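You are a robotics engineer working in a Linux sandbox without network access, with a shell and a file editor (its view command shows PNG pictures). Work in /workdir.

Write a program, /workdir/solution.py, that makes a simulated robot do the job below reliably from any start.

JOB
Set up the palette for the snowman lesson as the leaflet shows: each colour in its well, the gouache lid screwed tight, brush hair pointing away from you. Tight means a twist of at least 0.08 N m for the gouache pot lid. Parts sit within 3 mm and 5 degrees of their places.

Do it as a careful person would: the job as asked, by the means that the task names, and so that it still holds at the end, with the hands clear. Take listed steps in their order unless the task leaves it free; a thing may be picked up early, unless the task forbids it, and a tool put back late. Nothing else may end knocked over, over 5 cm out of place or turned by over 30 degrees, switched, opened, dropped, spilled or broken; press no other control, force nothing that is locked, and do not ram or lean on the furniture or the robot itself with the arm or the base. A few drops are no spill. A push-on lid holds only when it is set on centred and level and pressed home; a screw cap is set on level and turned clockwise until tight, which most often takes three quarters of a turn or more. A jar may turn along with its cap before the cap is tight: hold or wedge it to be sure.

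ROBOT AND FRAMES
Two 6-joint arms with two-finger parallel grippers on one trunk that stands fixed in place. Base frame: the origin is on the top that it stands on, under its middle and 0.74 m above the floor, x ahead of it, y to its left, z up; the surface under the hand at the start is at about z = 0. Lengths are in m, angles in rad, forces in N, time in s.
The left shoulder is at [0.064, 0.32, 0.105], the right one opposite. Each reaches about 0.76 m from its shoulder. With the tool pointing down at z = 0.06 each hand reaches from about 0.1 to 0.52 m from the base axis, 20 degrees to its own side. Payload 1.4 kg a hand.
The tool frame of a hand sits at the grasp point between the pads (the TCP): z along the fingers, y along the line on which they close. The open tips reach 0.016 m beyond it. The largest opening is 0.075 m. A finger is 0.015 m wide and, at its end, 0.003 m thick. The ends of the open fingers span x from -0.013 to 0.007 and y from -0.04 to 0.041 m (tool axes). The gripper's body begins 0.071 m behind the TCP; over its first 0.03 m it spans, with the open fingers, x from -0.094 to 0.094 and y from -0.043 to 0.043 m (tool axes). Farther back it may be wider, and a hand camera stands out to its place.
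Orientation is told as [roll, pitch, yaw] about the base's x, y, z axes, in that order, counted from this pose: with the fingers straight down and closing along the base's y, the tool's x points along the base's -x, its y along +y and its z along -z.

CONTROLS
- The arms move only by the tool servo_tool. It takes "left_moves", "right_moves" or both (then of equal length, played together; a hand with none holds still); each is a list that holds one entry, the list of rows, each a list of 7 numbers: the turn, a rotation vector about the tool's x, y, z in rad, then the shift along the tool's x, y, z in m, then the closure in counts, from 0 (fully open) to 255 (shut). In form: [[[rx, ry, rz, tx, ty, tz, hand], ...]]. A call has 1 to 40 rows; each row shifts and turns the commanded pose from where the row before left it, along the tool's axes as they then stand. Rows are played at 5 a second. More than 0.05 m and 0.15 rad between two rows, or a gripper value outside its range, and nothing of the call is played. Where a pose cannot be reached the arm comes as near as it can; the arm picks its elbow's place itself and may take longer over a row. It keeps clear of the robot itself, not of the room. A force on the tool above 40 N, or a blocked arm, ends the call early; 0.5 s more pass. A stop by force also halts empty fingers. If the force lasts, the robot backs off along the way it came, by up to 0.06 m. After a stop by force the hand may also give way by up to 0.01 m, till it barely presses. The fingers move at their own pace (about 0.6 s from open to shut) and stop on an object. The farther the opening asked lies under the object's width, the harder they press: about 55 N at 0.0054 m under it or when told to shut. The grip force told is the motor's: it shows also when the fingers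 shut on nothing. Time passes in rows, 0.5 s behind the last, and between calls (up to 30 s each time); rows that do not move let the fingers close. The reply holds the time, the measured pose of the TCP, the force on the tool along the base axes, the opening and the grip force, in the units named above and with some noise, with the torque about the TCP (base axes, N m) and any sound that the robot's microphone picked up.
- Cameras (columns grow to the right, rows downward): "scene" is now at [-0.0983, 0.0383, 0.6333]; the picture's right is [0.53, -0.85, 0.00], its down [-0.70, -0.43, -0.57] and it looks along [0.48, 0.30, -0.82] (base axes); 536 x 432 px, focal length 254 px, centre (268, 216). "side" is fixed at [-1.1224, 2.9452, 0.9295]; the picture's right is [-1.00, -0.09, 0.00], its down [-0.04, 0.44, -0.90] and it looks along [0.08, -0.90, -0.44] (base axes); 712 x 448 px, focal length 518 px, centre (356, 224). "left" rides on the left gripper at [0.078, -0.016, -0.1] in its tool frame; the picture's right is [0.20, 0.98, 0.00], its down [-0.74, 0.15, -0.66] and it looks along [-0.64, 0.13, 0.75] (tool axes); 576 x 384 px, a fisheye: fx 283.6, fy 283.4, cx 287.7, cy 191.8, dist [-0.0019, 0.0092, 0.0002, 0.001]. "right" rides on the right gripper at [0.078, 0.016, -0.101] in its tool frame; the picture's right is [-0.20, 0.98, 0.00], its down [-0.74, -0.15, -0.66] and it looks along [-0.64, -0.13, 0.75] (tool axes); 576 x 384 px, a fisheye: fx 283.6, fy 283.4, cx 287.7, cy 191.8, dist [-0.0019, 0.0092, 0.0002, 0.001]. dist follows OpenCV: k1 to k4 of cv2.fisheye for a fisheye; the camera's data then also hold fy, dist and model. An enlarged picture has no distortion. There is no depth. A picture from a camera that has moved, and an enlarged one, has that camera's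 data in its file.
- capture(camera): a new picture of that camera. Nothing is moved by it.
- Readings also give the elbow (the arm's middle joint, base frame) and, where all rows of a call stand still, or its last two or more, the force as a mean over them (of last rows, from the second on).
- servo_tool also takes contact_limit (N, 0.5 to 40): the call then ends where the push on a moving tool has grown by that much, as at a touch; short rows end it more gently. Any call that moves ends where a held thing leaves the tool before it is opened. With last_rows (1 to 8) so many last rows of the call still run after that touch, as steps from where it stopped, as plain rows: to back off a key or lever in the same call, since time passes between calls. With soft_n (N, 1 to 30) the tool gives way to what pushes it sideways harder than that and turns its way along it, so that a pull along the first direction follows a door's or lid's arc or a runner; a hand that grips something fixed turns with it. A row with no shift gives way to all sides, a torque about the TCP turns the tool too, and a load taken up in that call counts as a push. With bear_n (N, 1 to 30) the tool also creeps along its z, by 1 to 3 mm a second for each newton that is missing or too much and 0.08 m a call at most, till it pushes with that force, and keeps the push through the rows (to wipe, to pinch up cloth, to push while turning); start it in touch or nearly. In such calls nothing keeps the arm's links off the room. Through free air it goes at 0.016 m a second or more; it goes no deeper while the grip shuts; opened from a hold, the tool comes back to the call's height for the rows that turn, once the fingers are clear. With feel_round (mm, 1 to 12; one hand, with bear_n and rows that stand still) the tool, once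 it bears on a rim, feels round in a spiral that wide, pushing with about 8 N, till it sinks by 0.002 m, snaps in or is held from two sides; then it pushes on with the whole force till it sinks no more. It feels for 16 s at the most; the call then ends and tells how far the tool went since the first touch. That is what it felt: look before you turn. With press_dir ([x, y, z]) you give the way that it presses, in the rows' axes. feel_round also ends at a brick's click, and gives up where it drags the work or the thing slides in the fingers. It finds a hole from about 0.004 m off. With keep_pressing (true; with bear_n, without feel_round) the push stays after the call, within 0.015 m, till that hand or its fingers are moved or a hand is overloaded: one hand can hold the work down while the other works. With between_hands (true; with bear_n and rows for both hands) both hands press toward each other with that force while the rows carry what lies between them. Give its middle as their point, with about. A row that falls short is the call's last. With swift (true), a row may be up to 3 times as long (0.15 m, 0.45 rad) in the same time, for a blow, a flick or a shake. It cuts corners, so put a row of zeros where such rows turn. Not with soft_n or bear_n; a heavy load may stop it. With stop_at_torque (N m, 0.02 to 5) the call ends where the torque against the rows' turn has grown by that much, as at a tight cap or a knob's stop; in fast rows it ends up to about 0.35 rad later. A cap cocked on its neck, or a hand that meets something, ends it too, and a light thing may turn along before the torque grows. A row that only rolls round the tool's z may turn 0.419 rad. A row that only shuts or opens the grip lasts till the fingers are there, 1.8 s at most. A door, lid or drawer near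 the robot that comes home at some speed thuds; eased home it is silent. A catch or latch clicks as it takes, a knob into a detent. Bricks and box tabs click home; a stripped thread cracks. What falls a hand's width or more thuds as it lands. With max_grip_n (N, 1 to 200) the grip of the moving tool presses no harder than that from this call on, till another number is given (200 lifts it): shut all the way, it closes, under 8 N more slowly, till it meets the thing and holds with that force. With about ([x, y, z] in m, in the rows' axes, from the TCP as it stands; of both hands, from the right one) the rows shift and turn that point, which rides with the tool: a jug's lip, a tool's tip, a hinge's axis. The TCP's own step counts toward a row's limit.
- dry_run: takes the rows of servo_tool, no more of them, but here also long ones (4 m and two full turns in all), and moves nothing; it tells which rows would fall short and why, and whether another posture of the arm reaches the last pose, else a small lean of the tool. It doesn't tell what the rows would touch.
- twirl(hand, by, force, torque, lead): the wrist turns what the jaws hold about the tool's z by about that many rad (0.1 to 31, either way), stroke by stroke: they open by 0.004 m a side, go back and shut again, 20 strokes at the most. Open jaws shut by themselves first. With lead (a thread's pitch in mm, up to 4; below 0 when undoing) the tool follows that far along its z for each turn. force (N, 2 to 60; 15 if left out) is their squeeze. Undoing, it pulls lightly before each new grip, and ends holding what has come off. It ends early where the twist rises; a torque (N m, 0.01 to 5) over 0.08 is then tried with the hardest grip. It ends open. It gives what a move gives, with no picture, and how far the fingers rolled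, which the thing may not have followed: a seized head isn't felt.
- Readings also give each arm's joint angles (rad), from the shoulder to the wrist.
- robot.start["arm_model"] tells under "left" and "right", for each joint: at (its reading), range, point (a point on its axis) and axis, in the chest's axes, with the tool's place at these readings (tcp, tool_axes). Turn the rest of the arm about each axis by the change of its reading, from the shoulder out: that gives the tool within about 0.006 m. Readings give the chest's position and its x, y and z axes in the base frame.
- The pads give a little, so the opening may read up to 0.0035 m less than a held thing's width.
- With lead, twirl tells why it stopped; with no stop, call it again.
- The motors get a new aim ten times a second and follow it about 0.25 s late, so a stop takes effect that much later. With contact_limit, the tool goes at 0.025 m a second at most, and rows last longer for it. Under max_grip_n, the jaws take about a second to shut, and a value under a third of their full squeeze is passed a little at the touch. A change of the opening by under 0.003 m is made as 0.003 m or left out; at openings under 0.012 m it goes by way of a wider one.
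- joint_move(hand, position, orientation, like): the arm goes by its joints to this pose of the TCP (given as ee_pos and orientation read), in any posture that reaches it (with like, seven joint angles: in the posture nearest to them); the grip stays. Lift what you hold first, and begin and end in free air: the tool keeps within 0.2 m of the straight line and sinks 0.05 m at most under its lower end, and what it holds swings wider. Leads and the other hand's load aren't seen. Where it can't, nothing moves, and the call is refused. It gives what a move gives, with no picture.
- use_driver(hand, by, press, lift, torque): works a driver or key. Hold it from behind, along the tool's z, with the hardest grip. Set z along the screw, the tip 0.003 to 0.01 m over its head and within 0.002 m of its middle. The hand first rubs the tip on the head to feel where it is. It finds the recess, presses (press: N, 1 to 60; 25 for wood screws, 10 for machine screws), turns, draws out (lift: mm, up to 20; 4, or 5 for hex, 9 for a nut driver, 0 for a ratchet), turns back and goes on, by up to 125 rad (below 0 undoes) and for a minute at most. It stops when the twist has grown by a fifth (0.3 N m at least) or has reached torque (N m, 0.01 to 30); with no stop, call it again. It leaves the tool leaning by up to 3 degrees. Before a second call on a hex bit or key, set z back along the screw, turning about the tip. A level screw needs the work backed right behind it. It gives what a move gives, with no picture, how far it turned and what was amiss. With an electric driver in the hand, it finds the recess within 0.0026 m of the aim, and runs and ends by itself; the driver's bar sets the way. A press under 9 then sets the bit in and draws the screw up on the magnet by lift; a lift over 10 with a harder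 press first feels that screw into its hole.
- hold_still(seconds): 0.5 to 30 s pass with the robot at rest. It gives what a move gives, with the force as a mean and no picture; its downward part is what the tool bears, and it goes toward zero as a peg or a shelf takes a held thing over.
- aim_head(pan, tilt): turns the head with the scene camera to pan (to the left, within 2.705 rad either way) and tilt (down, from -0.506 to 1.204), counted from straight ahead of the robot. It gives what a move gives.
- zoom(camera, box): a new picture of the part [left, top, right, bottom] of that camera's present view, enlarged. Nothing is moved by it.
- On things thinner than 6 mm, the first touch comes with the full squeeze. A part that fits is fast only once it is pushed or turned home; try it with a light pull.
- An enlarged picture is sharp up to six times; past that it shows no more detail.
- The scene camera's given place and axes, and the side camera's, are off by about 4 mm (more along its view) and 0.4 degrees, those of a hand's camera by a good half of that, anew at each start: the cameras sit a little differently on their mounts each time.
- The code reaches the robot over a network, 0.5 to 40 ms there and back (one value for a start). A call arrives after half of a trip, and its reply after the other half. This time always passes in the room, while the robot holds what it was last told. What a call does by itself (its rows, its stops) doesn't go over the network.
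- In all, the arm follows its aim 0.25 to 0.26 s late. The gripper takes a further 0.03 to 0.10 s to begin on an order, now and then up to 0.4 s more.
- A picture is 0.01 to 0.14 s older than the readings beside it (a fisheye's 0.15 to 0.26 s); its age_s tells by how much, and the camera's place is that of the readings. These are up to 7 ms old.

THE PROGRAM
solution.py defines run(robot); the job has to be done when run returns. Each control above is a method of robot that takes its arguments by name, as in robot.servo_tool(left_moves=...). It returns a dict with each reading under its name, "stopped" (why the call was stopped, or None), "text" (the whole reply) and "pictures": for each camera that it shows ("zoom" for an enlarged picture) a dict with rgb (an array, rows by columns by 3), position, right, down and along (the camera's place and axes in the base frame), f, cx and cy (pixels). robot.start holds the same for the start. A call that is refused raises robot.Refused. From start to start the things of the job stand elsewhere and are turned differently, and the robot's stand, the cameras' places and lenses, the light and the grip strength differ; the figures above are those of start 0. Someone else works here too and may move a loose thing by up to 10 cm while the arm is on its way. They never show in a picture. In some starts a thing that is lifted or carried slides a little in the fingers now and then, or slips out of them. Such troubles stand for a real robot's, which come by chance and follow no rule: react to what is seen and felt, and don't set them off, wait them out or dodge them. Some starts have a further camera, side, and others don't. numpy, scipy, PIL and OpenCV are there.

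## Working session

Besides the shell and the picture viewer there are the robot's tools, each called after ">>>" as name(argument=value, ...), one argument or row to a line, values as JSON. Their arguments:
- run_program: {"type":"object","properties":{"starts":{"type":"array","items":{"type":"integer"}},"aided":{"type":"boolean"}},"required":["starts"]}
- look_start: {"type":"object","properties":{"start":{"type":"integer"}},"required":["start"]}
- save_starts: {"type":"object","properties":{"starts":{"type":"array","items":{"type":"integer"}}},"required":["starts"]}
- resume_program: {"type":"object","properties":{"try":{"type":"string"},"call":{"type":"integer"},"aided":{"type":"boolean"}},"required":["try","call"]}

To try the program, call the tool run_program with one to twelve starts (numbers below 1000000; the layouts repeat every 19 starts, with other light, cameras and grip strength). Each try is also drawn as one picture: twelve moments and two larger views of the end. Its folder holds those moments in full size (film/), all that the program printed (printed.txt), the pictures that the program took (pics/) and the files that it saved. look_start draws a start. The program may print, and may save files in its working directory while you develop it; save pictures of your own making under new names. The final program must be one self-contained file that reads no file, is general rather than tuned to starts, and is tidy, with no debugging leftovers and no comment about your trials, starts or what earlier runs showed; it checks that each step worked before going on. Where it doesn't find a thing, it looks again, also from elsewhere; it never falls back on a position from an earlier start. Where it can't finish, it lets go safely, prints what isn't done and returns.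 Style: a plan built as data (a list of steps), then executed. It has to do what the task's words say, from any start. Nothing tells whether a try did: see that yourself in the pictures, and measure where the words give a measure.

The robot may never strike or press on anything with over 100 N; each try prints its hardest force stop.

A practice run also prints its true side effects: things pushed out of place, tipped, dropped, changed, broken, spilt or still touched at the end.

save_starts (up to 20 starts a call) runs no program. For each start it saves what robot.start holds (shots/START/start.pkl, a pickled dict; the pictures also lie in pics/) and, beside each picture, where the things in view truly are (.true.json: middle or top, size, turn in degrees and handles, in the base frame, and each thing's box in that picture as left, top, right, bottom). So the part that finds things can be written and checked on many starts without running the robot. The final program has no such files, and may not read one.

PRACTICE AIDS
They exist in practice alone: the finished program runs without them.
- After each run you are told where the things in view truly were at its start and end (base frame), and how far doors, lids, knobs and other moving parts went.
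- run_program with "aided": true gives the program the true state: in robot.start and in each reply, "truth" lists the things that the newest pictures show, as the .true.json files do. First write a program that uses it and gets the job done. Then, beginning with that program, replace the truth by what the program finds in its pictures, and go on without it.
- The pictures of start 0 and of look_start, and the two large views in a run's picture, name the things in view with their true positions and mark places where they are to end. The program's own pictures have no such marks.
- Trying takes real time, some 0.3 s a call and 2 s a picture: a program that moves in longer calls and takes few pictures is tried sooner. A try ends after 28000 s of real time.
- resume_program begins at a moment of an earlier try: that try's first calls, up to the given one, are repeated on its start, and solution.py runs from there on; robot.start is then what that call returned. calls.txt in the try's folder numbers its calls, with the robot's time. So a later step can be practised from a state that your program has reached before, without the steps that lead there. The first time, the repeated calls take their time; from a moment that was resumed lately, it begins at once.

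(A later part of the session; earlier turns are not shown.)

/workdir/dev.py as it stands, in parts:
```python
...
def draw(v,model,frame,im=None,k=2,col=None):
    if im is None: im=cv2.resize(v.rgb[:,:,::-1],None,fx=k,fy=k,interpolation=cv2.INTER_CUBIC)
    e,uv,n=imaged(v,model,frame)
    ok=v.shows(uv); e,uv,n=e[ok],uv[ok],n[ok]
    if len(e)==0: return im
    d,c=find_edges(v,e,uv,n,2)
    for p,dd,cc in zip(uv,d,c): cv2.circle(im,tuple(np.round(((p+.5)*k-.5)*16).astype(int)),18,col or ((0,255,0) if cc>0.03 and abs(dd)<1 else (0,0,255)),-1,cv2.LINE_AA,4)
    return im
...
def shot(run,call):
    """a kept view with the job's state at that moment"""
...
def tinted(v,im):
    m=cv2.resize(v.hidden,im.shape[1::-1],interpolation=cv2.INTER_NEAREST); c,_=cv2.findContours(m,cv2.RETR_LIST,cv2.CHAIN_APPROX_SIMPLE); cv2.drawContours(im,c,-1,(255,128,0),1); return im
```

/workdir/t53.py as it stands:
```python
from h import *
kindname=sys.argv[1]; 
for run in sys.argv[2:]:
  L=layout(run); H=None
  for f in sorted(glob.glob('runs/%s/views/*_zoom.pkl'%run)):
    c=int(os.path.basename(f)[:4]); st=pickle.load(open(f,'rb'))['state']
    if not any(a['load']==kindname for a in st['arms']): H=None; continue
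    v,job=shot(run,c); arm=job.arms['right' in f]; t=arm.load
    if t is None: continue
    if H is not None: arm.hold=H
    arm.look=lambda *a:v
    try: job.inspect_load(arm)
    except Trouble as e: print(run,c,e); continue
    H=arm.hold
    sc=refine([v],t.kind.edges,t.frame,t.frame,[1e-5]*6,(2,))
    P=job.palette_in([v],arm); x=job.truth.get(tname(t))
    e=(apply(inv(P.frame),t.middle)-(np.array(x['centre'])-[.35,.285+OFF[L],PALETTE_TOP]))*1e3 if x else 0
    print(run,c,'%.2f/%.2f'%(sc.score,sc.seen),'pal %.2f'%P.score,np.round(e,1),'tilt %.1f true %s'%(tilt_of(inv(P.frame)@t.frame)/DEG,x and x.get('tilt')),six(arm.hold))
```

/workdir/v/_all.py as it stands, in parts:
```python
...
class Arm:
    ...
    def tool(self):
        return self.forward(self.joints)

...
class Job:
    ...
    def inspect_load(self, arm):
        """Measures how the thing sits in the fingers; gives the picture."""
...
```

```bash
cd /workdir && export OMP_NUM_THREADS=1 && python t53.py "wash brush" 019_start12 019_start2 019_start4 019_start7| cut -c1-120; sed -n '/^\[1078/,/^\[1141/p' runs/019_start12/trace.txt | cut -c1-190 | grep -v "learn\|palette 0"
```

```text
019_start12 1087 0.96/0.34 pal 0.96 [ 1.2 -0.1 -0.9] tilt 1.3 true 2 (-31.2 -0.3 21.6 | -0.2 -169.1 0.6)
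019_start12 1091 0.88/0.37 pal 0.94 [ 1.6  0.2 -1.1] tilt 0.4 true 1 (-31.2 -0.3 21.3 | -0.3 -169.0 0.3)
019_start12 1107 0.61/0.33 pal 0.95 [11.6 -0.3 -6.1] tilt 1.7 true 1 (-30.5 -0.4 21.0 | -0.7 -168.5 1.0)
019_start12 1111 0.59/0.35 pal 0.93 [11.6 -0.1 -5.5] tilt 0.4 true 2 (-31.0 -0.6 20.5 | -0.3 -168.2 1.4)
019_start12 1128 0.72/0.34 pal 0.94 [14.1  1.6 -8.1] tilt 2.6 true 1 (-30.4 0.1 21.0 | 0.3 -167.6 -1.5)
019_start12 1132 0.74/0.34 pal 0.90 [13.6  1.6 -6.9] tilt 0.4 true 3 (-29.7 0.3 20.5 | 0.1 -167.7 -2.0)
019_start12 1134 0.78/0.33 pal 0.95 [13.5  1.6 -6.9] tilt 0.4 true 3 (-29.6 0.2 20.5 | 0.1 -167.6 -2.1)
019_start12 1165 0.79/0.35 pal 0.96 [13.6  1.  -5.2] tilt 0.5 true 3 (-33.1 0.0 18.1 | 0.2 179.6 -0.4)
019_start12 1169 0.79/0.34 pal 0.95 [13.6  1.  -5.8] tilt 0.1 true 2 (-33.1 0.0 18.1 | 0.4 179.6 -0.5)
019_start12 1217 0.74/0.34 pal 0.95 [ 13.9   0.5 -10.6] tilt 6.2 true 4 (-33.0 0.2 17.3 | 0.1 -179.0 -1.2)
019_start12 1219 0.78/0.33 pal 0.96 [13.1  1.7 -8.6] tilt 0.7 true 3 (-33.0 0.2 17.0 | -0.0 -178.5 -1.7)
019_start12 1223 0.66/0.47 pal 0.96 [ -8.9   2.8 -10.3] tilt 1.2 true 3 (-10.0 1.0 19.4 | -0.7 -177.9 -2.5)
019_start12 1225 0.83/0.45 pal 0.96 [ -6.3   2.4 -10.4] tilt 1.0 true 4 (-12.4 0.8 19.1 | -0.7 -177.0 -3.2)
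019_start12 1227 0.84/0.45 pal 0.96 [ -6.4   2.7 -11. ] tilt 0.4 true 5 (-11.9 0.6 19.1 | -0.8 -177.0 -3.5)
019_start12 1251 0.78/0.33 pal 0.95 [11.5  1.4 -5.8] tilt 0.5 true 3 (-33.0 -0.0 15.8 | 0.2 179.5 -0.5)
019_start12 1255 0.76/0.33 pal 0.96 [10.2  1.  -5.9] tilt 0.5 true 3 (-33.0 -0.0 15.8 | 0.3 179.6 -0.6)
019_start12 1290 0.65/0.42 pal 0.87 [ 6.8  0.2 -2.8] tilt 1.0 true 3 (-24.7 0.1 33.1 | -0.1 -149.3 0.0)
019_start12 1294 0.66/0.42 pal 0.83 [ 5.9  1.  -3.4] tilt 0.4 true 2 (-24.6 0.1 32.9 | -0.1 -149.2 0.0)
019_start2 188 0.91/0.36 pal 0.94 [ 1.2 -0.1 -0.7] tilt 0.8 true 2 (-30.8 -0.3 22.7 | -0.8 -169.5 -0.4)
019_start2 192 0.89/0.38 pal 0.92 [ 1.7 -0.9 -1.8] tilt 0.7 true 1 (-31.0 -0.3 23.2 | -0.8 -169.7 -0.9)
019_start4 177 0.96/0.33 pal 0.99 [ 1.  -0.2 -2.3] tilt 1.3 true 2 (-32.5 0.2 14.9 | 0.1 -179.4 -0.9)
019_start4 181 0.96/0.32 pal 0.99 [ 1.4  0.1 -1.8] tilt 0.4 true 1 (-32.2 0.2 14.8 | -0.3 -179.2 -1.1)
019_start7 344 0.61/0.45 pal 0.83 [-0.8  0.5 -1.5] tilt 2.3 true 1 (-2.0 0.1 24.7 | -0.2 -138.6 -0.2)
019_start7 348 0.78/0.44 pal 0.83 [ 0.4 -0.  -1.8] tilt 0.3 true 1 (-3.2 0.1 25.4 | -0.3 -138.4 -0.2)
[1078 1835s 3059] CONFIRMED lid 0.79 (-0.4 -0.3 -4.8 | -0.6 0.5 -0.0) 
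[1078 1835s 3059] STEP screw the lid tight done
[1078 1835s 3059] CHECKPOINT screw the lid tight
[1078 1835s 3059] plan wash brush right cost 0.5 slant 11/10 open 30 home True skew 0 to (353.6 -41.2 38.5 | 0.0 0.0 0.2)
[1080 1838s 3063] examine wash brush moved [-0.7  0.3  0.7] 1.9 deg tilt 1.6 z 23.2 score 0.89 ERR [ 1.6 -2.2 -1.3]
[1083 1842s 3067]    miss [ 0.9 -0.7  1.5] [-0.2 -0.  -0. ] F [0.8, -0.9, 0.1]  
[1085 1846s 3073] picked wash brush w 13.4 16.5
[1087 1850s 3080] load 0.96/0.33 change (tool axes) [-0.2 -0.3 -0.6] [-0.4  1.  -0.1] y -0.4 w 13.4 TRUE rel home [-7. -1. 29.] yaw 0.0 tilt 2
[1090 1852s 3085]    miss [-0.5 -0.5  1. ] [-0.1 -0.1 -0. ] F [0.9, 0.6, -0.2]  TRUE rel home [-2. -1. 16.] yaw 0.0 tilt 1
[1091 1852s 3087] load 0.88/0.37 change (tool axes) [ 0.  -0.  -0.3] [ 0.2 -0.  -0.1] y -0.4 w 13.4 TRUE rel home [-2. -1. 16.] yaw 0.0 tilt 1
[1092 1854s 3089]    miss [ 0.2  0.  -0.4] [-0.1 -0.2 -0. ] F [-3.0, -1.0, -0.7]  TRUE rel home [-1.  0. 11.] yaw 0.0 tilt 0
[1093 1856s 3091]    miss [0.6 0.3 0.5] [-0.1 -0.2 -0. ] F [1.1, 0.6, 1.2]  TRUE rel home [-1.  0. -0.] yaw 0.0 tilt 0
[1097 1859s 3097] NOT CONFIRMED wash brush 0.76 (21.8 -2.7 -13.4 | 4.1 -0.5 -0.6) TRUE rel home [-1.  0. -0.] yaw 0.0 tilt 0
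[1097 1859s 3097] TROUBLE in advance : the wash brush does not sit in its place
[1097 1859s 3097] PRINT put the wash brush in its place: the wash brush does not sit in its place
[1098 1861s 3099] plan wash brush right cost 1.0 slant 11/10 open 21 home True skew 0 to (353.6 -41.2 38.5 | 0.0 0.0 0.2)
[1100 1862s 3102] examine wash brush moved [-10.7   3.4   7. ] 0.8 deg tilt 4.5 z 32.2 score 0.81 ERR [12.1  0.4 -6.4]
[1103 1867s 3106]    miss [-0.4  0.6  1.1] [ 0.1 -0.2 -0. ] F [0.1, -0.7, 0.1]  
[1105 1870s 3110] picked wash brush w 13.6 16.4
[1107 1871s 3114] load 0.60/0.33 change (tool axes) [ 0.5 -0.4 -1.2] [-0.7  1.6 -0.4] y -0.8 w 13.6 TRUE rel home [-15.  -1.  37.] yaw 0.0 tilt 1
[1110 1874s 3119]    miss [-0.3  0.2  0.6] [ 0.1 -0.   0.1] F [0.0, -1.3, 0.8]  TRUE rel home [-12.   0.  20.] yaw 0.0 tilt 2
[1111 1874s 3121] load 0.59/0.35 change (tool axes) [-0.5 -0.2 -0.6] [-0.3  0.3  0.3] y -0.9 w 13.6 TRUE rel home [-12.   0.  20.] yaw 0.0 tilt 2
[1112 1875s 3123]    miss [-0.7  0.3 -0.2] [-0.2  0.2 -0. ] F [-0.6, -1.1, -0.8]  TRUE rel home [-13.   1.  15.] yaw 0.0 tilt 3
[1113 1878s 3126]    miss [-0.5 -0.   0.3] [-0.2  0.2 -0.2] F [0.7, 0.3, -0.2]  TRUE rel home [-13.   1.   4.] yaw 0.0 tilt 3
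[1117 1881s 3133] NOT CONFIRMED wash brush 0.70 (6.7 -3.0 -14.3 | 0.7 3.0 -0.9) TRUE rel home [-12.   1.  -0.] yaw 0.0 tilt 0
[1117 1881s 3133] TROUBLE in advance : the wash brush does not sit in its place
[1117 1881s 3133] PRINT put the wash brush in its place: the wash brush does not sit in its place
[1118 1882s 3135] plan wash brush left cost 0.5 slant 7/10 open 30 home True skew 0 to (353.6 -41.2 38.5 | 0.0 0.0 0.2)
[1121 1892s 3166] examine wash brush moved [-5.   5.8  4.2] 5.4 deg tilt 2.8 z 28.4 score 0.82 ERR [ 13.9   1.8 -10.1]
[1124 1897s 3170]    miss [-0.1 -1.3  0.8] [-0.1 -0.1  0. ] F [-0.2, 0.4, 0.1]  
[1126 1900s 3176] picked wash brush w 13.6 16.4
[1128 1902s 3179] load 0.70/0.33 change (tool axes) [-0.1  0.1 -1.1] [1.  2.4 0.1] y 0.4 w 13.6 TRUE rel home [-17.   1.  41.] yaw 0.0 tilt 1
[1131 1904s 3185]    miss [-0.4 -0.3  0. ] [0.1 0.2 0. ] F [0.7, -0.6, 0.2]  TRUE rel home [-16.  -2.  20.] yaw 0.0 tilt 3
[1132 1904s 3187] load 0.63/0.46 change (tool axes) [25.8  0.5 -6.1] [ 0.3 -0.2 -0.4] y 0.7 w 13.6 TRUE rel home [-16.  -2.  20.] yaw 0.0 tilt 3
[1133 1906s 3190]    miss [ 0.5 -0.7  0.6] [-0.1 -0.3  0.4] F [-1.1, 0.6, -0.4]  TRUE rel home [11. -4. 21.] yaw 0.0 tilt 3
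[1134 1906s 3192] load 0.78/0.47 change (tool axes) [ 1.8 -0.1 -0.3] [0.1 0.1 0.1] y 0.7 w 13.6 TRUE rel home [11. -4. 21.] yaw 0.0 tilt 3
[1135 1908s 3194]    miss [-0.4 -0.3  0.5] [-0.  -0.1  0.2] F [0.1, -0.5, -0.1]  TRUE rel home [13. -2. 18.] yaw 0.0 tilt 3
[1136 1910s 3197]    miss [0.3 0.2 0.9] [ 0.1 -0.2 -0.1] F [0.2, 0.3, -0.1]  TRUE rel home [14. -1.  7.] yaw 0.0 tilt 3
[1140 1914s 3203] NOT CONFIRMED wash brush 0.79 (39.2 2.2 -14.3 | -4.5 -0.2 -0.3) TRUE rel home [14.  0. -0.] yaw 0.0 tilt 0
[1140 1914s 3203] TROUBLE in advance : the wash brush does not sit in its place
[1140 1914s 3203] PRINT put the wash brush in its place: the wash brush does not sit in its place
[1154 1927s 3256] surveyed; missing ['mixing dish'] doubtful [] tilted [('lemon pan', 24)]
[1155 1927s 3278] plan wash brush left cost 1.1 slant 4/0 open 30 home True skew 0 to (353.6 -41.2 38.5 | 0.0 0.0 0.2)
[1158 1969s 3291] examine wash brush moved [-14.2  -4.6   8.2] 2.9 deg tilt 6.6 z 32.4 score 0.80 ERR [11.  -1.9 -6.1]
[1161 1974s 3295]    miss [ 0.3 -0.1  0.5] [-0.1  0.3  0.2] F [1.3, -1.4, 0.5]  
[1163 1978s 3300] picked wash brush w 13.4 16.5
[1165 1979s 3304] load 0.79/0.35 change (tool axes) [-0.1  0.   0.2] [-0.3 -0.4 -0.1] y -0.1 w 13.4 TRUE rel home [-13.  -1.  33.] yaw 0.0 tilt 3
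[1168 1981s 3308]    miss [0.6 0.7 0.9] [-0.  -0.1  0.2] F [0.6, -1.7, 1.0]  TRUE rel home [-14.  -1.  20.] yaw 0.0 tilt 2
[1169 1981s 3310] load 0.78/0.34 change (tool axes) [-0.1 -0.  -0. ] [-0.1  0.  -0.1] y -0.2 w 13.4 TRUE rel home [-14.  -1.  20.] yaw 0.0 tilt 2
[1170 1982s 3311]    miss [-0.2  0.   0.2] [0.1 0.  0.2] F [0.7, -1.8, -0.4]  TRUE rel home [-14.  -1.  16.] yaw 0.0 tilt 2
[1171 1985s 3314]    miss [-0.2 -0.3  1.3] [ 0.2 -0.   0.1] F [0.0, -0.8, -0.4]  TRUE rel home [-13.  -1.   6.] yaw 0.0 tilt 2
[1175 1988s 3320] NOT CONFIRMED wash brush 0.77 (1.9 1.6 -13.9 | -3.9 -1.9 1.2) TRUE rel home [-13.   0.  -0.] yaw 1.0 tilt 0
[1175 1988s 3320] TROUBLE in advance : the wash brush does not sit in its place
[1175 1988s 3320] PRINT put the wash brush in its place: the wash brush does not sit in its place
[1176 1990s 3322] plan wash brush left cost 1.1 slant 4/0 open 21 home True skew 0 to (353.6 -41.2 38.5 | 0.0 0.0 0.2)
[1178 1992s 3326] NOT CONFIRMED wash brush 0.70 (-5.9 0.3 -8.3 | 0.9 -3.6 1.3) TRUE rel home [-13.   0.  -0.] yaw 1.0 tilt 0
[1179 1992s 3328] examine wash brush moved [-5.1  0.1  7.9] 3.6 deg tilt 0.8 z 38.1 score 0.88 ERR [ 1.8  0.4 -0.4]
[1182 1997s 3334]    miss [-0.4 -0.9  1.1] [0.  0.  0.1] F [0.7, 0.3, -0.2]  
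[1183 2004s 3343] TROUBLE in grasp : the fingers did not close on the wash brush
[1183 2004s 3343] PRINT put the wash brush in its place: the fingers did not close on the wash brush
[1185 2006s 3349] plan wash brush left cost 2.0 slant 10/10 open 30 home True skew 0 to (353.6 -41.2 38.5 | 0.0 0.0 0.2)
[1187 2011s 3355] NOT CONFIRMED wash brush 0.72 (-10.2 3.4 -12.0 | -1.8 -2.2 -0.8) TRUE rel home [-14.   1.  -0.] yaw 0.0 tilt 0
[1188 2011s 3358] examine wash brush moved [14.9 -0.1 -2.2] 3.5 deg tilt 5.4 z 24.3 score 0.87 ERR [ 18.6   2.4 -14.2]
[1191 2016s 3363]    miss [-0.2 -1.4  0.8] [-0.5  0.1  0. ] F [-0.2, 0.1, 0.4]  
[1192 2017s 3364] TROUBLE in grasp : the fingers did not close on the wash brush
[1192 2017s 3364] PRINT put the wash brush in its place: the fingers did not close on the wash brush
[1207 2031s 3419] surveyed; missing ['mixing dish'] doubtful [] tilted [('lemon pan', 24)]
[1208 2031s 3446] plan wash brush left cost 3.2 slant 5/0 open 21 home True skew 0 to (353.6 -41.2 38.5 | 0.0 0.0 0.2)
[1211 2078s 3460] examine wash brush moved [-5.4 -3.   5. ] 12.3 deg tilt 6.9 z 29.3 score 0.77 ERR [12.1 -0.6 -9.2]
[1214 2083s 3465]    miss [-0.3  0.1  0.8] [ 0.1 -0.1 -0.2] F [-0.5, 0.4, 0.5]  
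[1216 2087s 3470] picked wash brush w 13.6 16.3
[1217 2087s 3472] load 0.75/0.34 change (tool axes) [-0.   0.2 -0.7] [0.8 1.1 0.1] y 0.3 w 13.6 TRUE rel home [-14.   2.  30.] yaw 0.0 tilt 4
[1217 2087s 3475] plan wash brush left cost 2.3 slant 5/1 open 14 home True skew 0 to (353.6 -41.2 38.5 | 0.0 0.0 0.2)
[1219 2092s 3482] load 0.78/0.33 change (tool axes) [-0.   0.  -0.3] [ 0.3  0.4 -0.1] y 0.3 w 13.6 TRUE rel home [-12.  -1.  39.] yaw 0.0 tilt 3
[1222 2094s 3487]    miss [-1.  -0.6  1.3] [-0.   0.3  0.1] F [0.0, 0.5, -0.4]  TRUE rel home [-15.  -3.  22.] yaw 0.0 tilt 3
[1223 2094s 3489] load 0.65/0.46 change (tool axes) [22.8  0.8  2.4] [ 0.5  0.6 -0.4] y 0.9 w 13.6 TRUE rel home [-15.  -3.  22.] yaw 0.0 tilt 3
[1224 2096s 3492]    miss [ 0.2 -1.8  0.8] [-0.2 -0.1  0.2] F [-1.0, 1.4, -1.3]  TRUE rel home [ 7. -6. 25.] yaw -1.0 tilt 4
[1225 2096s 3494] load 0.83/0.45 change (tool axes) [-2.2 -0.1 -0.3] [0.5 0.7 0. ] y 0.9 w 13.6 TRUE rel home [ 7. -6. 25.] yaw -1.0 tilt 4
[1226 2098s 3495]    miss [-0.   0.9 -0.6] [ 0.2  0.1 -0.1] F [0.6, -1.9, -0.3]  TRUE rel home [ 7. -1. 23.] yaw -1.0 tilt 5
[1227 2098s 3497] load 0.84/0.45 change (tool axes) [ 0.5 -0.2 -0.2] [ 0.1 -0.  -0. ] y 0.7 w 13.6 TRUE rel home [ 7. -1. 23.] yaw -1.0 tilt 5
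[1228 2099s 3498]    miss [ 0.2 -0.1  0.1] [ 0.   0.1 -0. ] F [-0.6, 0.3, -0.2]  TRUE rel home [ 8. -1. 22.] yaw -1.0 tilt 5
[1229 2101s 3501]    miss [-0.9  1.  -1.7] [0.2 0.2 0. ] F [0.7, -2.3, -0.7]  TRUE rel home [ 7. -1.  8.] yaw 0.0 tilt 5
[1233 2104s 3507] NOT CONFIRMED wash brush 0.75 (25.5 3.9 -15.8 | -2.1 4.9 1.3) TRUE rel home [ 8.  1. -0.] yaw 0.0 tilt 0
[1233 2104s 3507] TROUBLE in advance : the wash brush does not sit in its place
[1233 2104s 3507] PRINT put the wash brush in its place: the wash brush does not sit in its place
[1234 2106s 3512] plan wash brush left cost 2.0 slant 5/10 open 30 home True skew 0 to (353.6 -41.2 38.5 | 0.0 0.0 0.2)
[1236 2110s 3517] examine wash brush moved [-2.7 -1.8  6.8] 4.4 deg tilt 5.1 z 29.5 score 0.75 ERR [15.2  1.3 -9. ]
[1239 2116s 3521]    miss [-0.9  0.1 -0.5] [0.  0.1 0.1] F [0.7, -1.1, 0.3]  
[1240 2117s 3523] TROUBLE in grasp : the fingers did not close on the wash brush
[1240 2117s 3523] PRINT put the wash brush in its place: the fingers did not close on the wash brush
[1242 2120s 3529] plan wash brush left cost 3.3 slant 5/0 open 30 home True skew 0 to (353.6 -41.2 38.5 | 0.0 0.0 0.2)
[1244 2124s 3533] examine wash brush moved [-6.1 -0.9  4.6] 0.9 deg tilt 5.2 z 34.1 score 0.76 ERR [ 9.1  0.4 -4.4]
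[1247 2128s 3537]    miss [ 0.  -0.5  0. ] [ 0.   0.3 -0.2] F [-0.4, 0.3, -0.1]  
[1249 2132s 3542] picked wash brush w 13.4 16.6
[1251 2133s 3545] load 0.78/0.33 change (tool axes) [-0.  -0.   0.3] [-0.4 -0.5 -0.1] y -0.2 w 13.4 TRUE rel home [-10.  -1.  34.] yaw 0.0 tilt 3
[1254 2136s 3551]    miss [-0.  -0.5  0. ] [ 0.1 -0.1  0. ] F [2.0, -2.7, 0.2]  TRUE rel home [-11.  -1.  19.] yaw 0.0 tilt 3
[1255 2136s 3552] load 0.76/0.33 change (tool axes) [-0.  0.  0.] [-0.   0.1 -0. ] y -0.2 w 13.4 TRUE rel home [-11.  -1.  19.] yaw 0.0 tilt 3
[1256 2137s 3554]    miss [-0.1 -0.7  0.5] [0.1 0.2 0. ] F [0.8, -0.2, 0.1]  TRUE rel home [-10.  -2.  18.] yaw 0.0 tilt 3
[1257 2139s 3558]    miss [-0.9 -0.1  0.5] [ 0.1 -0.1 -0.1] F [1.3, -0.3, -0.4]  TRUE rel home [-11.  -1.   6.] yaw 0.0 tilt 3
[1261 2142s 3562] NOT CONFIRMED wash brush 0.75 (5.8 1.5 -13.6 | -4.4 -1.7 0.6) TRUE rel home [-10.   0.  -0.] yaw 0.0 tilt 0
[1261 2142s 3562] TROUBLE in advance : the wash brush does not sit in its place
[1261 2142s 3562] PRINT put the wash brush in its place: the wash brush does not sit in its place
[1275 2156s 3613] surveyed; missing ['mixing dish'] doubtful [] tilted [('lemon pan', 24)]
[1276 2156s 3638] plan wash brush left cost 3.1 slant 5/0 open 21 home True skew 0 to (353.6 -41.2 38.5 | 0.0 0.0 0.2)
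[1279 2202s 3653] NOT CONFIRMED wash brush 0.71 (-1.8 0.0 -8.4 | 0.1 -2.7 -0.5) TRUE rel home [-10.   0.  -0.] yaw 0.0 tilt 0
[1280 2202s 3655] examine wash brush moved [-6.7 -0.1  8.1] 3.3 deg tilt 0.5 z 38.1 score 0.87 ERR [ 1.4 -0.  -0.4]
[1280 2202s 3658] plan wash brush left cost 2.8 slant 29/30 open 21 home True skew 0 to (353.6 -41.2 38.5 | 0.0 0.0 0.2)
[1282 2208s 3663] NOT CONFIRMED wash brush 0.73 (8.7 2.1 -9.4 | -1.6 -2.9 -0.8) TRUE rel home [-10.   0.  -0.] yaw 0.0 tilt 0
[1283 2208s 3665] examine wash brush moved [-10.7  -1.2   4.2] 1.3 deg tilt 2.8 z 33.3 score 0.80 ERR [ 7.7  1.1 -5.2]
[1286 2214s 3670]    miss [-0.5 -0.5  2.3] [-0.1 -0.2  0.3] F [1.0, -0.9, 0.9]  
[1288 2217s 3675] picked wash brush w 13.6 16.5
[1290 2218s 3679] load 0.66/0.42 change (tool axes) [-1.1  0.1 -0.2] [-0.   0.7 -0.1] y 0.1 w 13.6 TRUE rel home [-17.  -2.  35.] yaw 0.0 tilt 3
[1293 2221s 3684]    miss [0.6 0.2 0.2] [-0.2  0.2  0.1] F [0.8, -0.8, 0.4]  TRUE rel home [-5. -1. 17.] yaw 0.0 tilt 2
[1294 2221s 3686] load 0.67/0.42 change (tool axes) [ 0.   0.  -0.1] [0.  0.1 0. ] y 0.1 w 13.6 TRUE rel home [-5. -1. 17.] yaw 0.0 tilt 2
[1295 2222s 3688]    miss [0.4 0.4 0.1] [ 0.2 -0.1  0. ] F [-0.1, -0.8, 0.5]  TRUE rel home [-4.  1. 13.] yaw 1.0 tilt 2
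[1296 2224s 3691]    miss [ 1.   0.1 -0.6] [ 0.1 -0.2  0. ] F [-1.0, 1.4, -0.7]  TRUE rel home [-4.  0.  1.] yaw 0.0 tilt 1
[1300 2228s 3697] CONFIRMED wash brush 0.76 (-1.2 0.2 -0.6 | -0.4 0.1 0.3) TRUE rel home [-4.  0. -0.] yaw 0.0 tilt 0
[1300 2228s 3697] STEP put the wash brush in its place done
[1300 2228s 3697] CHECKPOINT put the wash brush in its place
[1300 2228s 3697] plan round brush right cost 0.6 slant 11/10 open 28 home True skew 0 to (353.7 -82.2 37.0 | 0.0 0.0 0.2)
[1303 2237s 3711] examine round brush moved [ 5.5  2.1 -7. ] 4.2 deg tilt 5.3 z 13.8 score 0.78 
[1306 2242s 3716]    miss [-0.7 -0.3  0.9] [-0.  -0.3  0.2] F [0.2, 0.5, -0.4]  
[1308 2246s 3722] picked round brush w 10.1 28.8
[1310 2250s 3729] TROUBLE in inspect_load : the round brush is not to be seen in the fingers
[1310 2250s 3729] PRINT put the round brush in its place: the round brush is not to be seen in the fingers
[1312 2252s 3733] TROUBLE in inspect_load : the round brush is not to be seen in the fingers
[1312 2252s 3733] PRINT put the round brush in its place: the round brush is not to be seen in the fingers
[1313 2252s 3736] TROUBLE in inspect_load : the round brush is not to be seen in the fingers
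[1313 2252s 3736] PRINT put the round brush in its place: the round brush is not to be seen in the fingers
[1313 2252s 3736] UNLOAD round brush
[1315 2260s 3746]    miss [-0.6 -0.8 12.2] [ 0.1 -0.1  0.1] F [-0.1, 0.4, 2.7] STOP 
[1331 2274s 3786] surveyed; missing ['mixing dish'] doubtful [] tilted [('lemon pan', 24)]
[1332 2274s 3802] plan round brush right cost 1.0 slant 1/0 open 28 home True skew 0 to (353.7 -82.2 37.0 | 0.0 0.0 0.2)
[1335 2306s 3815] examine round brush moved [  2.1 -30.6  -9.7] 4.6 deg tilt 5.2 z -1.3 score 0.55 
[1335 2306s 3815] plan round brush None
[1335 2306s 3816] TROUBLE in advance : no hand gets at the round brush
[1335 2306s 3816] PRINT put the round brush in its place: no hand gets at the round brush
[1336 2309s 3818] plan round brush None
[1336 2309s 3818] TROUBLE in advance : no hand gets at the round brush
[1336 2309s 3818] PRINT put the round brush in its place: no hand gets at the round brush
[1336 2309s 3818] plan round brush None
[1336 2309s 3818] TROUBLE in advance : no hand gets at the round brush
[1336 2309s 3818] PRINT put the round brush in its place: no hand gets at the round brush
[1349 2320s 3857] surveyed; missing ['mixing dish'] doubtful [] tilted [('lemon pan', 24)]
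[1350 2320s 3871] plan round brush right cost 1.1 slant 1/0 open 19 home True skew 0 to (353.7 -82.2 37.0 | 0.0 0.0 0.2)
[1353 2353s 3882] examine round brush moved [  2.6 -31.6 -10.3] 3.4 deg tilt 4.9 z -1.9 score 0.56 
[1353 2353s 3883] plan round brush None
[1353 2353s 3883] TROUBLE in advance : no hand gets at the round brush
[1353 2353s 3883] PRINT put the round brush in its place: no hand gets at the round brush
[1354 2355s 3885] plan round brush None
[1354 2355s 3885] TROUBLE in advance : no hand gets at the round brush
[1354 2355s 3885] PRINT put the round brush in its place: no hand gets at the round brush
[1354 2355s 3885] plan round brush None
[1354 2355s 3885] TROUBLE in advance : no hand gets at the round brush
[1354 2355s 3885] PRINT put the round brush in its place: no hand gets at the round brush
[1367 2367s 3924] surveyed; missing ['mixing dish'] doubtful [] tilted [('lemon pan', 24)]
[1368 2367s 3939] plan round brush right cost 0.9 slant 1/0 open 28 home True skew 0 to (353.7 -82.2 37.0 | 0.0 0.0 0.2)
[1371 2399s 3951] examine round brush moved [  2.4 -32.   -8.4] 5.0 deg tilt 5.5 z 0.1 score 0.53 
[1371 2399s 3951] plan round brush None
[1371 2399s 3951] TROUBLE in advance : no hand gets at the round brush
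[1371 2399s 3951] PRINT put the round brush in its place: no hand gets at the round brush
[1372 2402s 3953] STEP put the round brush in its place FAILED
[1372 2402s 3953] CHECKPOINT put the round brush in its place
[1377 2412s 3964] STEP look over the palette done
[1377 2412s 3964] CHECKPOINT look over the palette
[1413 2453s 4043] surveyed; missing ['mixing dish'] doubtful [] tilted [('lemon pan', 24)]
[1455 2518s 4127] TROUBLE in find : the mixing dish is nowhere to be seen
[1455 2518s 4127] PRINT put the mixing dish in its place: the mixing dish is nowhere to be seen
[1493 2568s 4215] surveyed; missing ['mixing dish'] doubtful [] tilted [('lemon pan', 24)]
[1535 2634s 4300] TROUBLE in find : the mixing dish is nowhere to be seen
[1535 2634s 4300] PRINT put the mixing dish in its place: the mixing dish is nowhere to be seen
[1573 2683s 4386] surveyed; missing ['mixing dish'] doubtful [] tilted [('lemon pan', 24)]
[1615 2749s 4470] TROUBLE in find : the mixing dish is nowhere to be seen
[1615 2749s 4470] PRINT put the mixing dish in its place: the mixing dish is nowhere to be seen
[1628 2759s 4506] surveyed; missing ['mixing dish'] doubtful [] tilted [('lemon pan', 24)]
[1665 2820s 4600] surveyed; missing ['mixing dish'] doubtful [] tilted [('lemon pan', 24)]
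[1707 2886s 4683] TROUBLE in find : the mixing dish is nowhere to be seen
[1707 2886s 4683] PRINT put the mixing dish in its place: the mixing dish is nowhere to be seen
[1745 2936s 4767] surveyed; missing ['mixing dish'] doubtful [] tilted [('lemon pan', 24)]
[1787 3002s 4836] TROUBLE in find : the mixing dish is nowhere to be seen
[1787 3002s 4836] PRINT put the mixing dish in its place: the mixing dish is nowhere to be seen
[1825 3051s 4912] surveyed; missing ['mixing dish'] doubtful [] tilted [('lemon pan', 24)]
[1867 3117s 4985] TROUBLE in find : the mixing dish is nowhere to be seen
[1867 3117s 4985] PRINT put the mixing dish in its place: the mixing dish is nowhere to be seen
[1880 3127s 5018] surveyed; missing ['mixing dish'] doubtful [] tilted [('lemon pan', 24)]
[1917 3185s 5104] surveyed; missing ['mixing dish'] doubtful [] tilted [('lemon pan', 24)]
[1959 3251s 5181] TROUBLE in find : the mixing dish is nowhere to be seen
[1959 3251s 5181] PRINT put the mixing dish in its place: the mixing dish is nowhere to be seen
[1997 3301s 5271] surveyed; missing ['mixing dish'] doubtful [] tilted [('lemon pan', 24)]
[2039 3367s 5363] TROUBLE in find : the mixing dish is nowhere to be seen
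[2039 3367s 5363] PRINT put the mixing dish in its place: the mixing dish is nowhere to be seen
[2077 3417s 5474] surveyed; missing ['mixing dish'] doubtful [] tilted [('lemon pan', 24)]
[2119 3483s 5590] TROUBLE in find : the mixing dish is nowhere to be seen
[2119 3483s 5590] PRINT put the mixing dish in its place: the mixing dish is nowhere to be seen
[2132 3494s 5631] surveyed; missing ['mixing dish'] doubtful [] tilted [('lemon pan', 24)]
[2169 3554s 5743] surveyed; missing ['mixing dish'] doubtful [] tilted [('lemon pan', 24)]
[2211 3620s 5844] TROUBLE in find : the mixing dish is nowhere to be seen
[2211 3620s 5844] PRINT put the mixing dish in its place: the mixing dish is nowhere to be seen
[2211 3620s 5844] STEP put the mixing dish in its place FAILED
[2211 3620s 5844] CHECKPOINT put the mixing dish in its place
[2211 3620s 5844] STEP put the gouache pot in its place done
[2211 3620s 5844] STEP put the dipper in its place done
[2211 3620s 5844] STEP put the lid in its place done
[2211 3620s 5844] STEP screw the lid tight done
[2211 3620s 5844] STEP put the wash brush in its place done
[2211 3620s 5844] plan round brush right cost 1.0 slant 1/0 open 28 home True skew 0 to (353.7 -82.2 37.0 | 0.0 0.0 0.2)
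[2213 3622s 5848] examine round brush moved [  2.  -35.3 -10.4] 4.0 deg tilt 4.8 z -2.0 score 0.58 
[2213 3622s 5848] plan round brush None
[2213 3622s 5849] TROUBLE in advance : no hand gets at the round brush
[2213 3622s 5849] PRINT put the round brush in its place: no hand gets at the round brush
[2214 3625s 5851] plan round brush None
[2214 3625s 5852] TROUBLE in advance : no hand gets at the round brush
[2214 3625s 5852] PRINT put the round brush in its place: no hand gets at the round brush
[2214 3625s 5852] plan round brush None
[2214 3625s 5852] TROUBLE in advance : no hand gets at the round brush
[2214 3625s 5852] PRINT put the round brush in its place: no hand gets at the round brush
[2227 3636s 5895] surveyed; missing ['mixing dish'] doubtful [] tilted [('lemon pan', 24)]
[2228 3636s 5917] plan round brush right cost 4.1 slant 10/10 open 19 home False skew 0 to (203.6 -62.8 9.0 | -0.0 -0.0 -90.0)
[2231 3668s 5934] examine round brush moved [ 3.2  1.  -1.5] 178.9 deg tilt 3.1 z 4.6 score 0.87 
[2231 3668s 5934] plan round brush None
[2231 3668s 5934] TROUBLE in advance : no hand gets at the round brush
[2231 3668s 5934] PRINT put the round brush in its place: no hand gets at the round brush
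[2232 3670s 5937] plan round brush None
[2232 3670s 5937] TROUBLE in advance : no hand gets at the round brush
[2232 3670s 5937] PRINT put the round brush in its place: no hand gets at the round brush
[2232 3670s 5937] plan round brush None
[2232 3670s 5938] TROUBLE in advance : no hand gets at the round brush
[2232 3670s 5938] PRINT put the round brush in its place: no hand gets at the round brush
[2245 3682s 5980] surveyed; missing ['mixing dish'] doubtful [] tilted [('lemon pan', 24)]
[2246 3682s 6001] plan round brush right cost 1.2 slant 2/0 open 19 home True skew 0 to (353.7 -82.2 37.0 | 0.0 0.0 0.2)
[2249 3712s 6018] examine round brush moved [  2.4 -31.8  -9.9] 4.1 deg tilt 5.7 z -1.7 score 0.56 
[2249 3712s 6018] plan round brush None
[2249 3712s 6018] TROUBLE in advance : no hand gets at the round brush
[2249 3712s 6018] PRINT put the round brush in its place: no hand gets at the round brush
[2250 3715s 6021] plan round brush None
[2250 3715s 6021] TROUBLE in advance : no hand gets at the round brush
[2250 3715s 6021] PRINT put the round brush in its place: no hand gets at the round brush
[2250 3715s 6022] plan round brush None
[2250 3715s 6022] TROUBLE in advance : no hand gets at the round brush
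[2250 3715s 6022] PRINT put the round brush in its place: no hand gets at the round brush
[2263 3726s 6062] surveyed; missing ['mixing dish'] doubtful [] tilted [('lemon pan', 24)]
[2264 3726s 6073] plan round brush right cost 1.0 slant 1/0 open 28 home True skew 0 to (353.7 -82.2 37.0 | 0.0 0.0 0.2)
[2267 3757s 6083] examine round brush moved [  2.3 -34.  -10.7] 3.8 deg tilt 4.9 z -2.3 score 0.59 
[2267 3757s 6083] plan round brush None
[2267 3757s 6083] TROUBLE in advance : no hand gets at the round brush
[2267 3757s 6083] PRINT put the round brush in its place: no hand gets at the round brush
[2268 3759s 6085] STEP put the round brush in its place FAILED
[2268 3759s 6085] CHECKPOINT put the round brush in its place
[2269 3765s 6090] PRINT Not done: put the mixing dish in its place
[2269 3765s 6090] PRINT Not done: put the round brush in its place
[2269 3765s 6090] END
```

View /workdir/v/a.png

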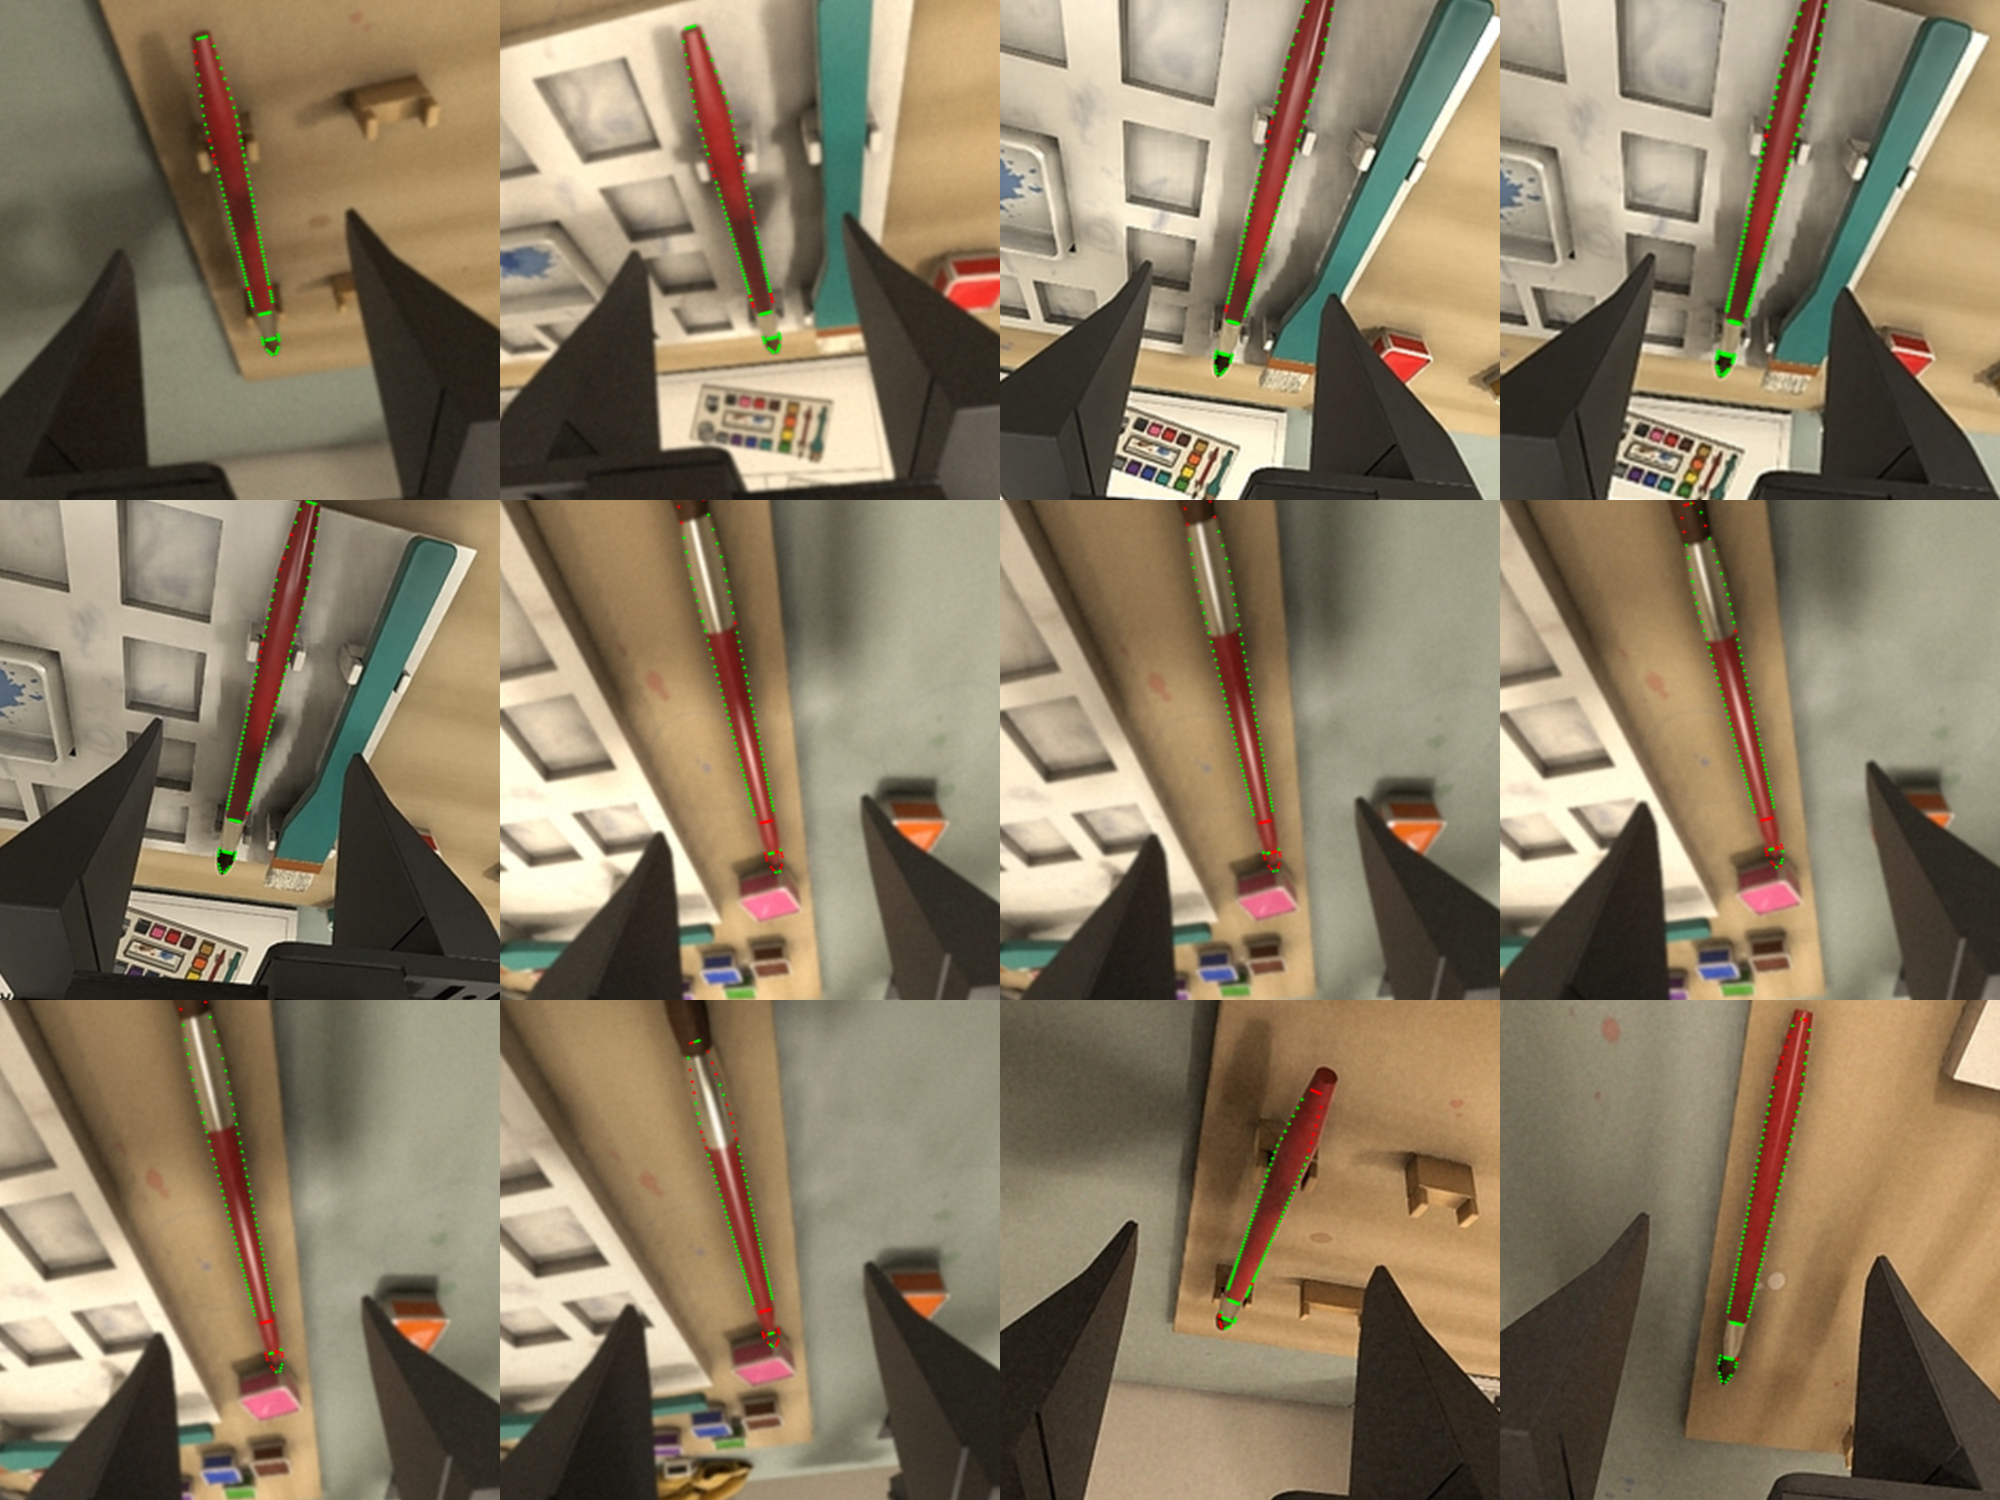

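```bash
cd /workdir && export OMP_NUM_THREADS=1 && cat > t54.py <<'E'
from h import *
ims=[]
for a in sys.argv[1:]:
    run,c=a.split(':'); c=int(c); v,job=shot(run,c); f=glob.glob('runs/%s/views/%04d_*'%(run,c))[0]; arm=job.arms['right' in f]; arm.look=lambda *a:v
    t=arm.load
    try: job.inspect_load(arm)
    except Trouble: t.frame=arm.tool@arm.hold
    ims.append(cv2.resize(tinted(v,draw(v,t.kind.edges,t.frame)),(500,500)))
cv2.imwrite('v/a.png',np.concatenate(ims,1))
E
python t54.py 019_start12:1091 019_start7:348 019_start2:207 019_start4:196
```

```text
(no output)
```

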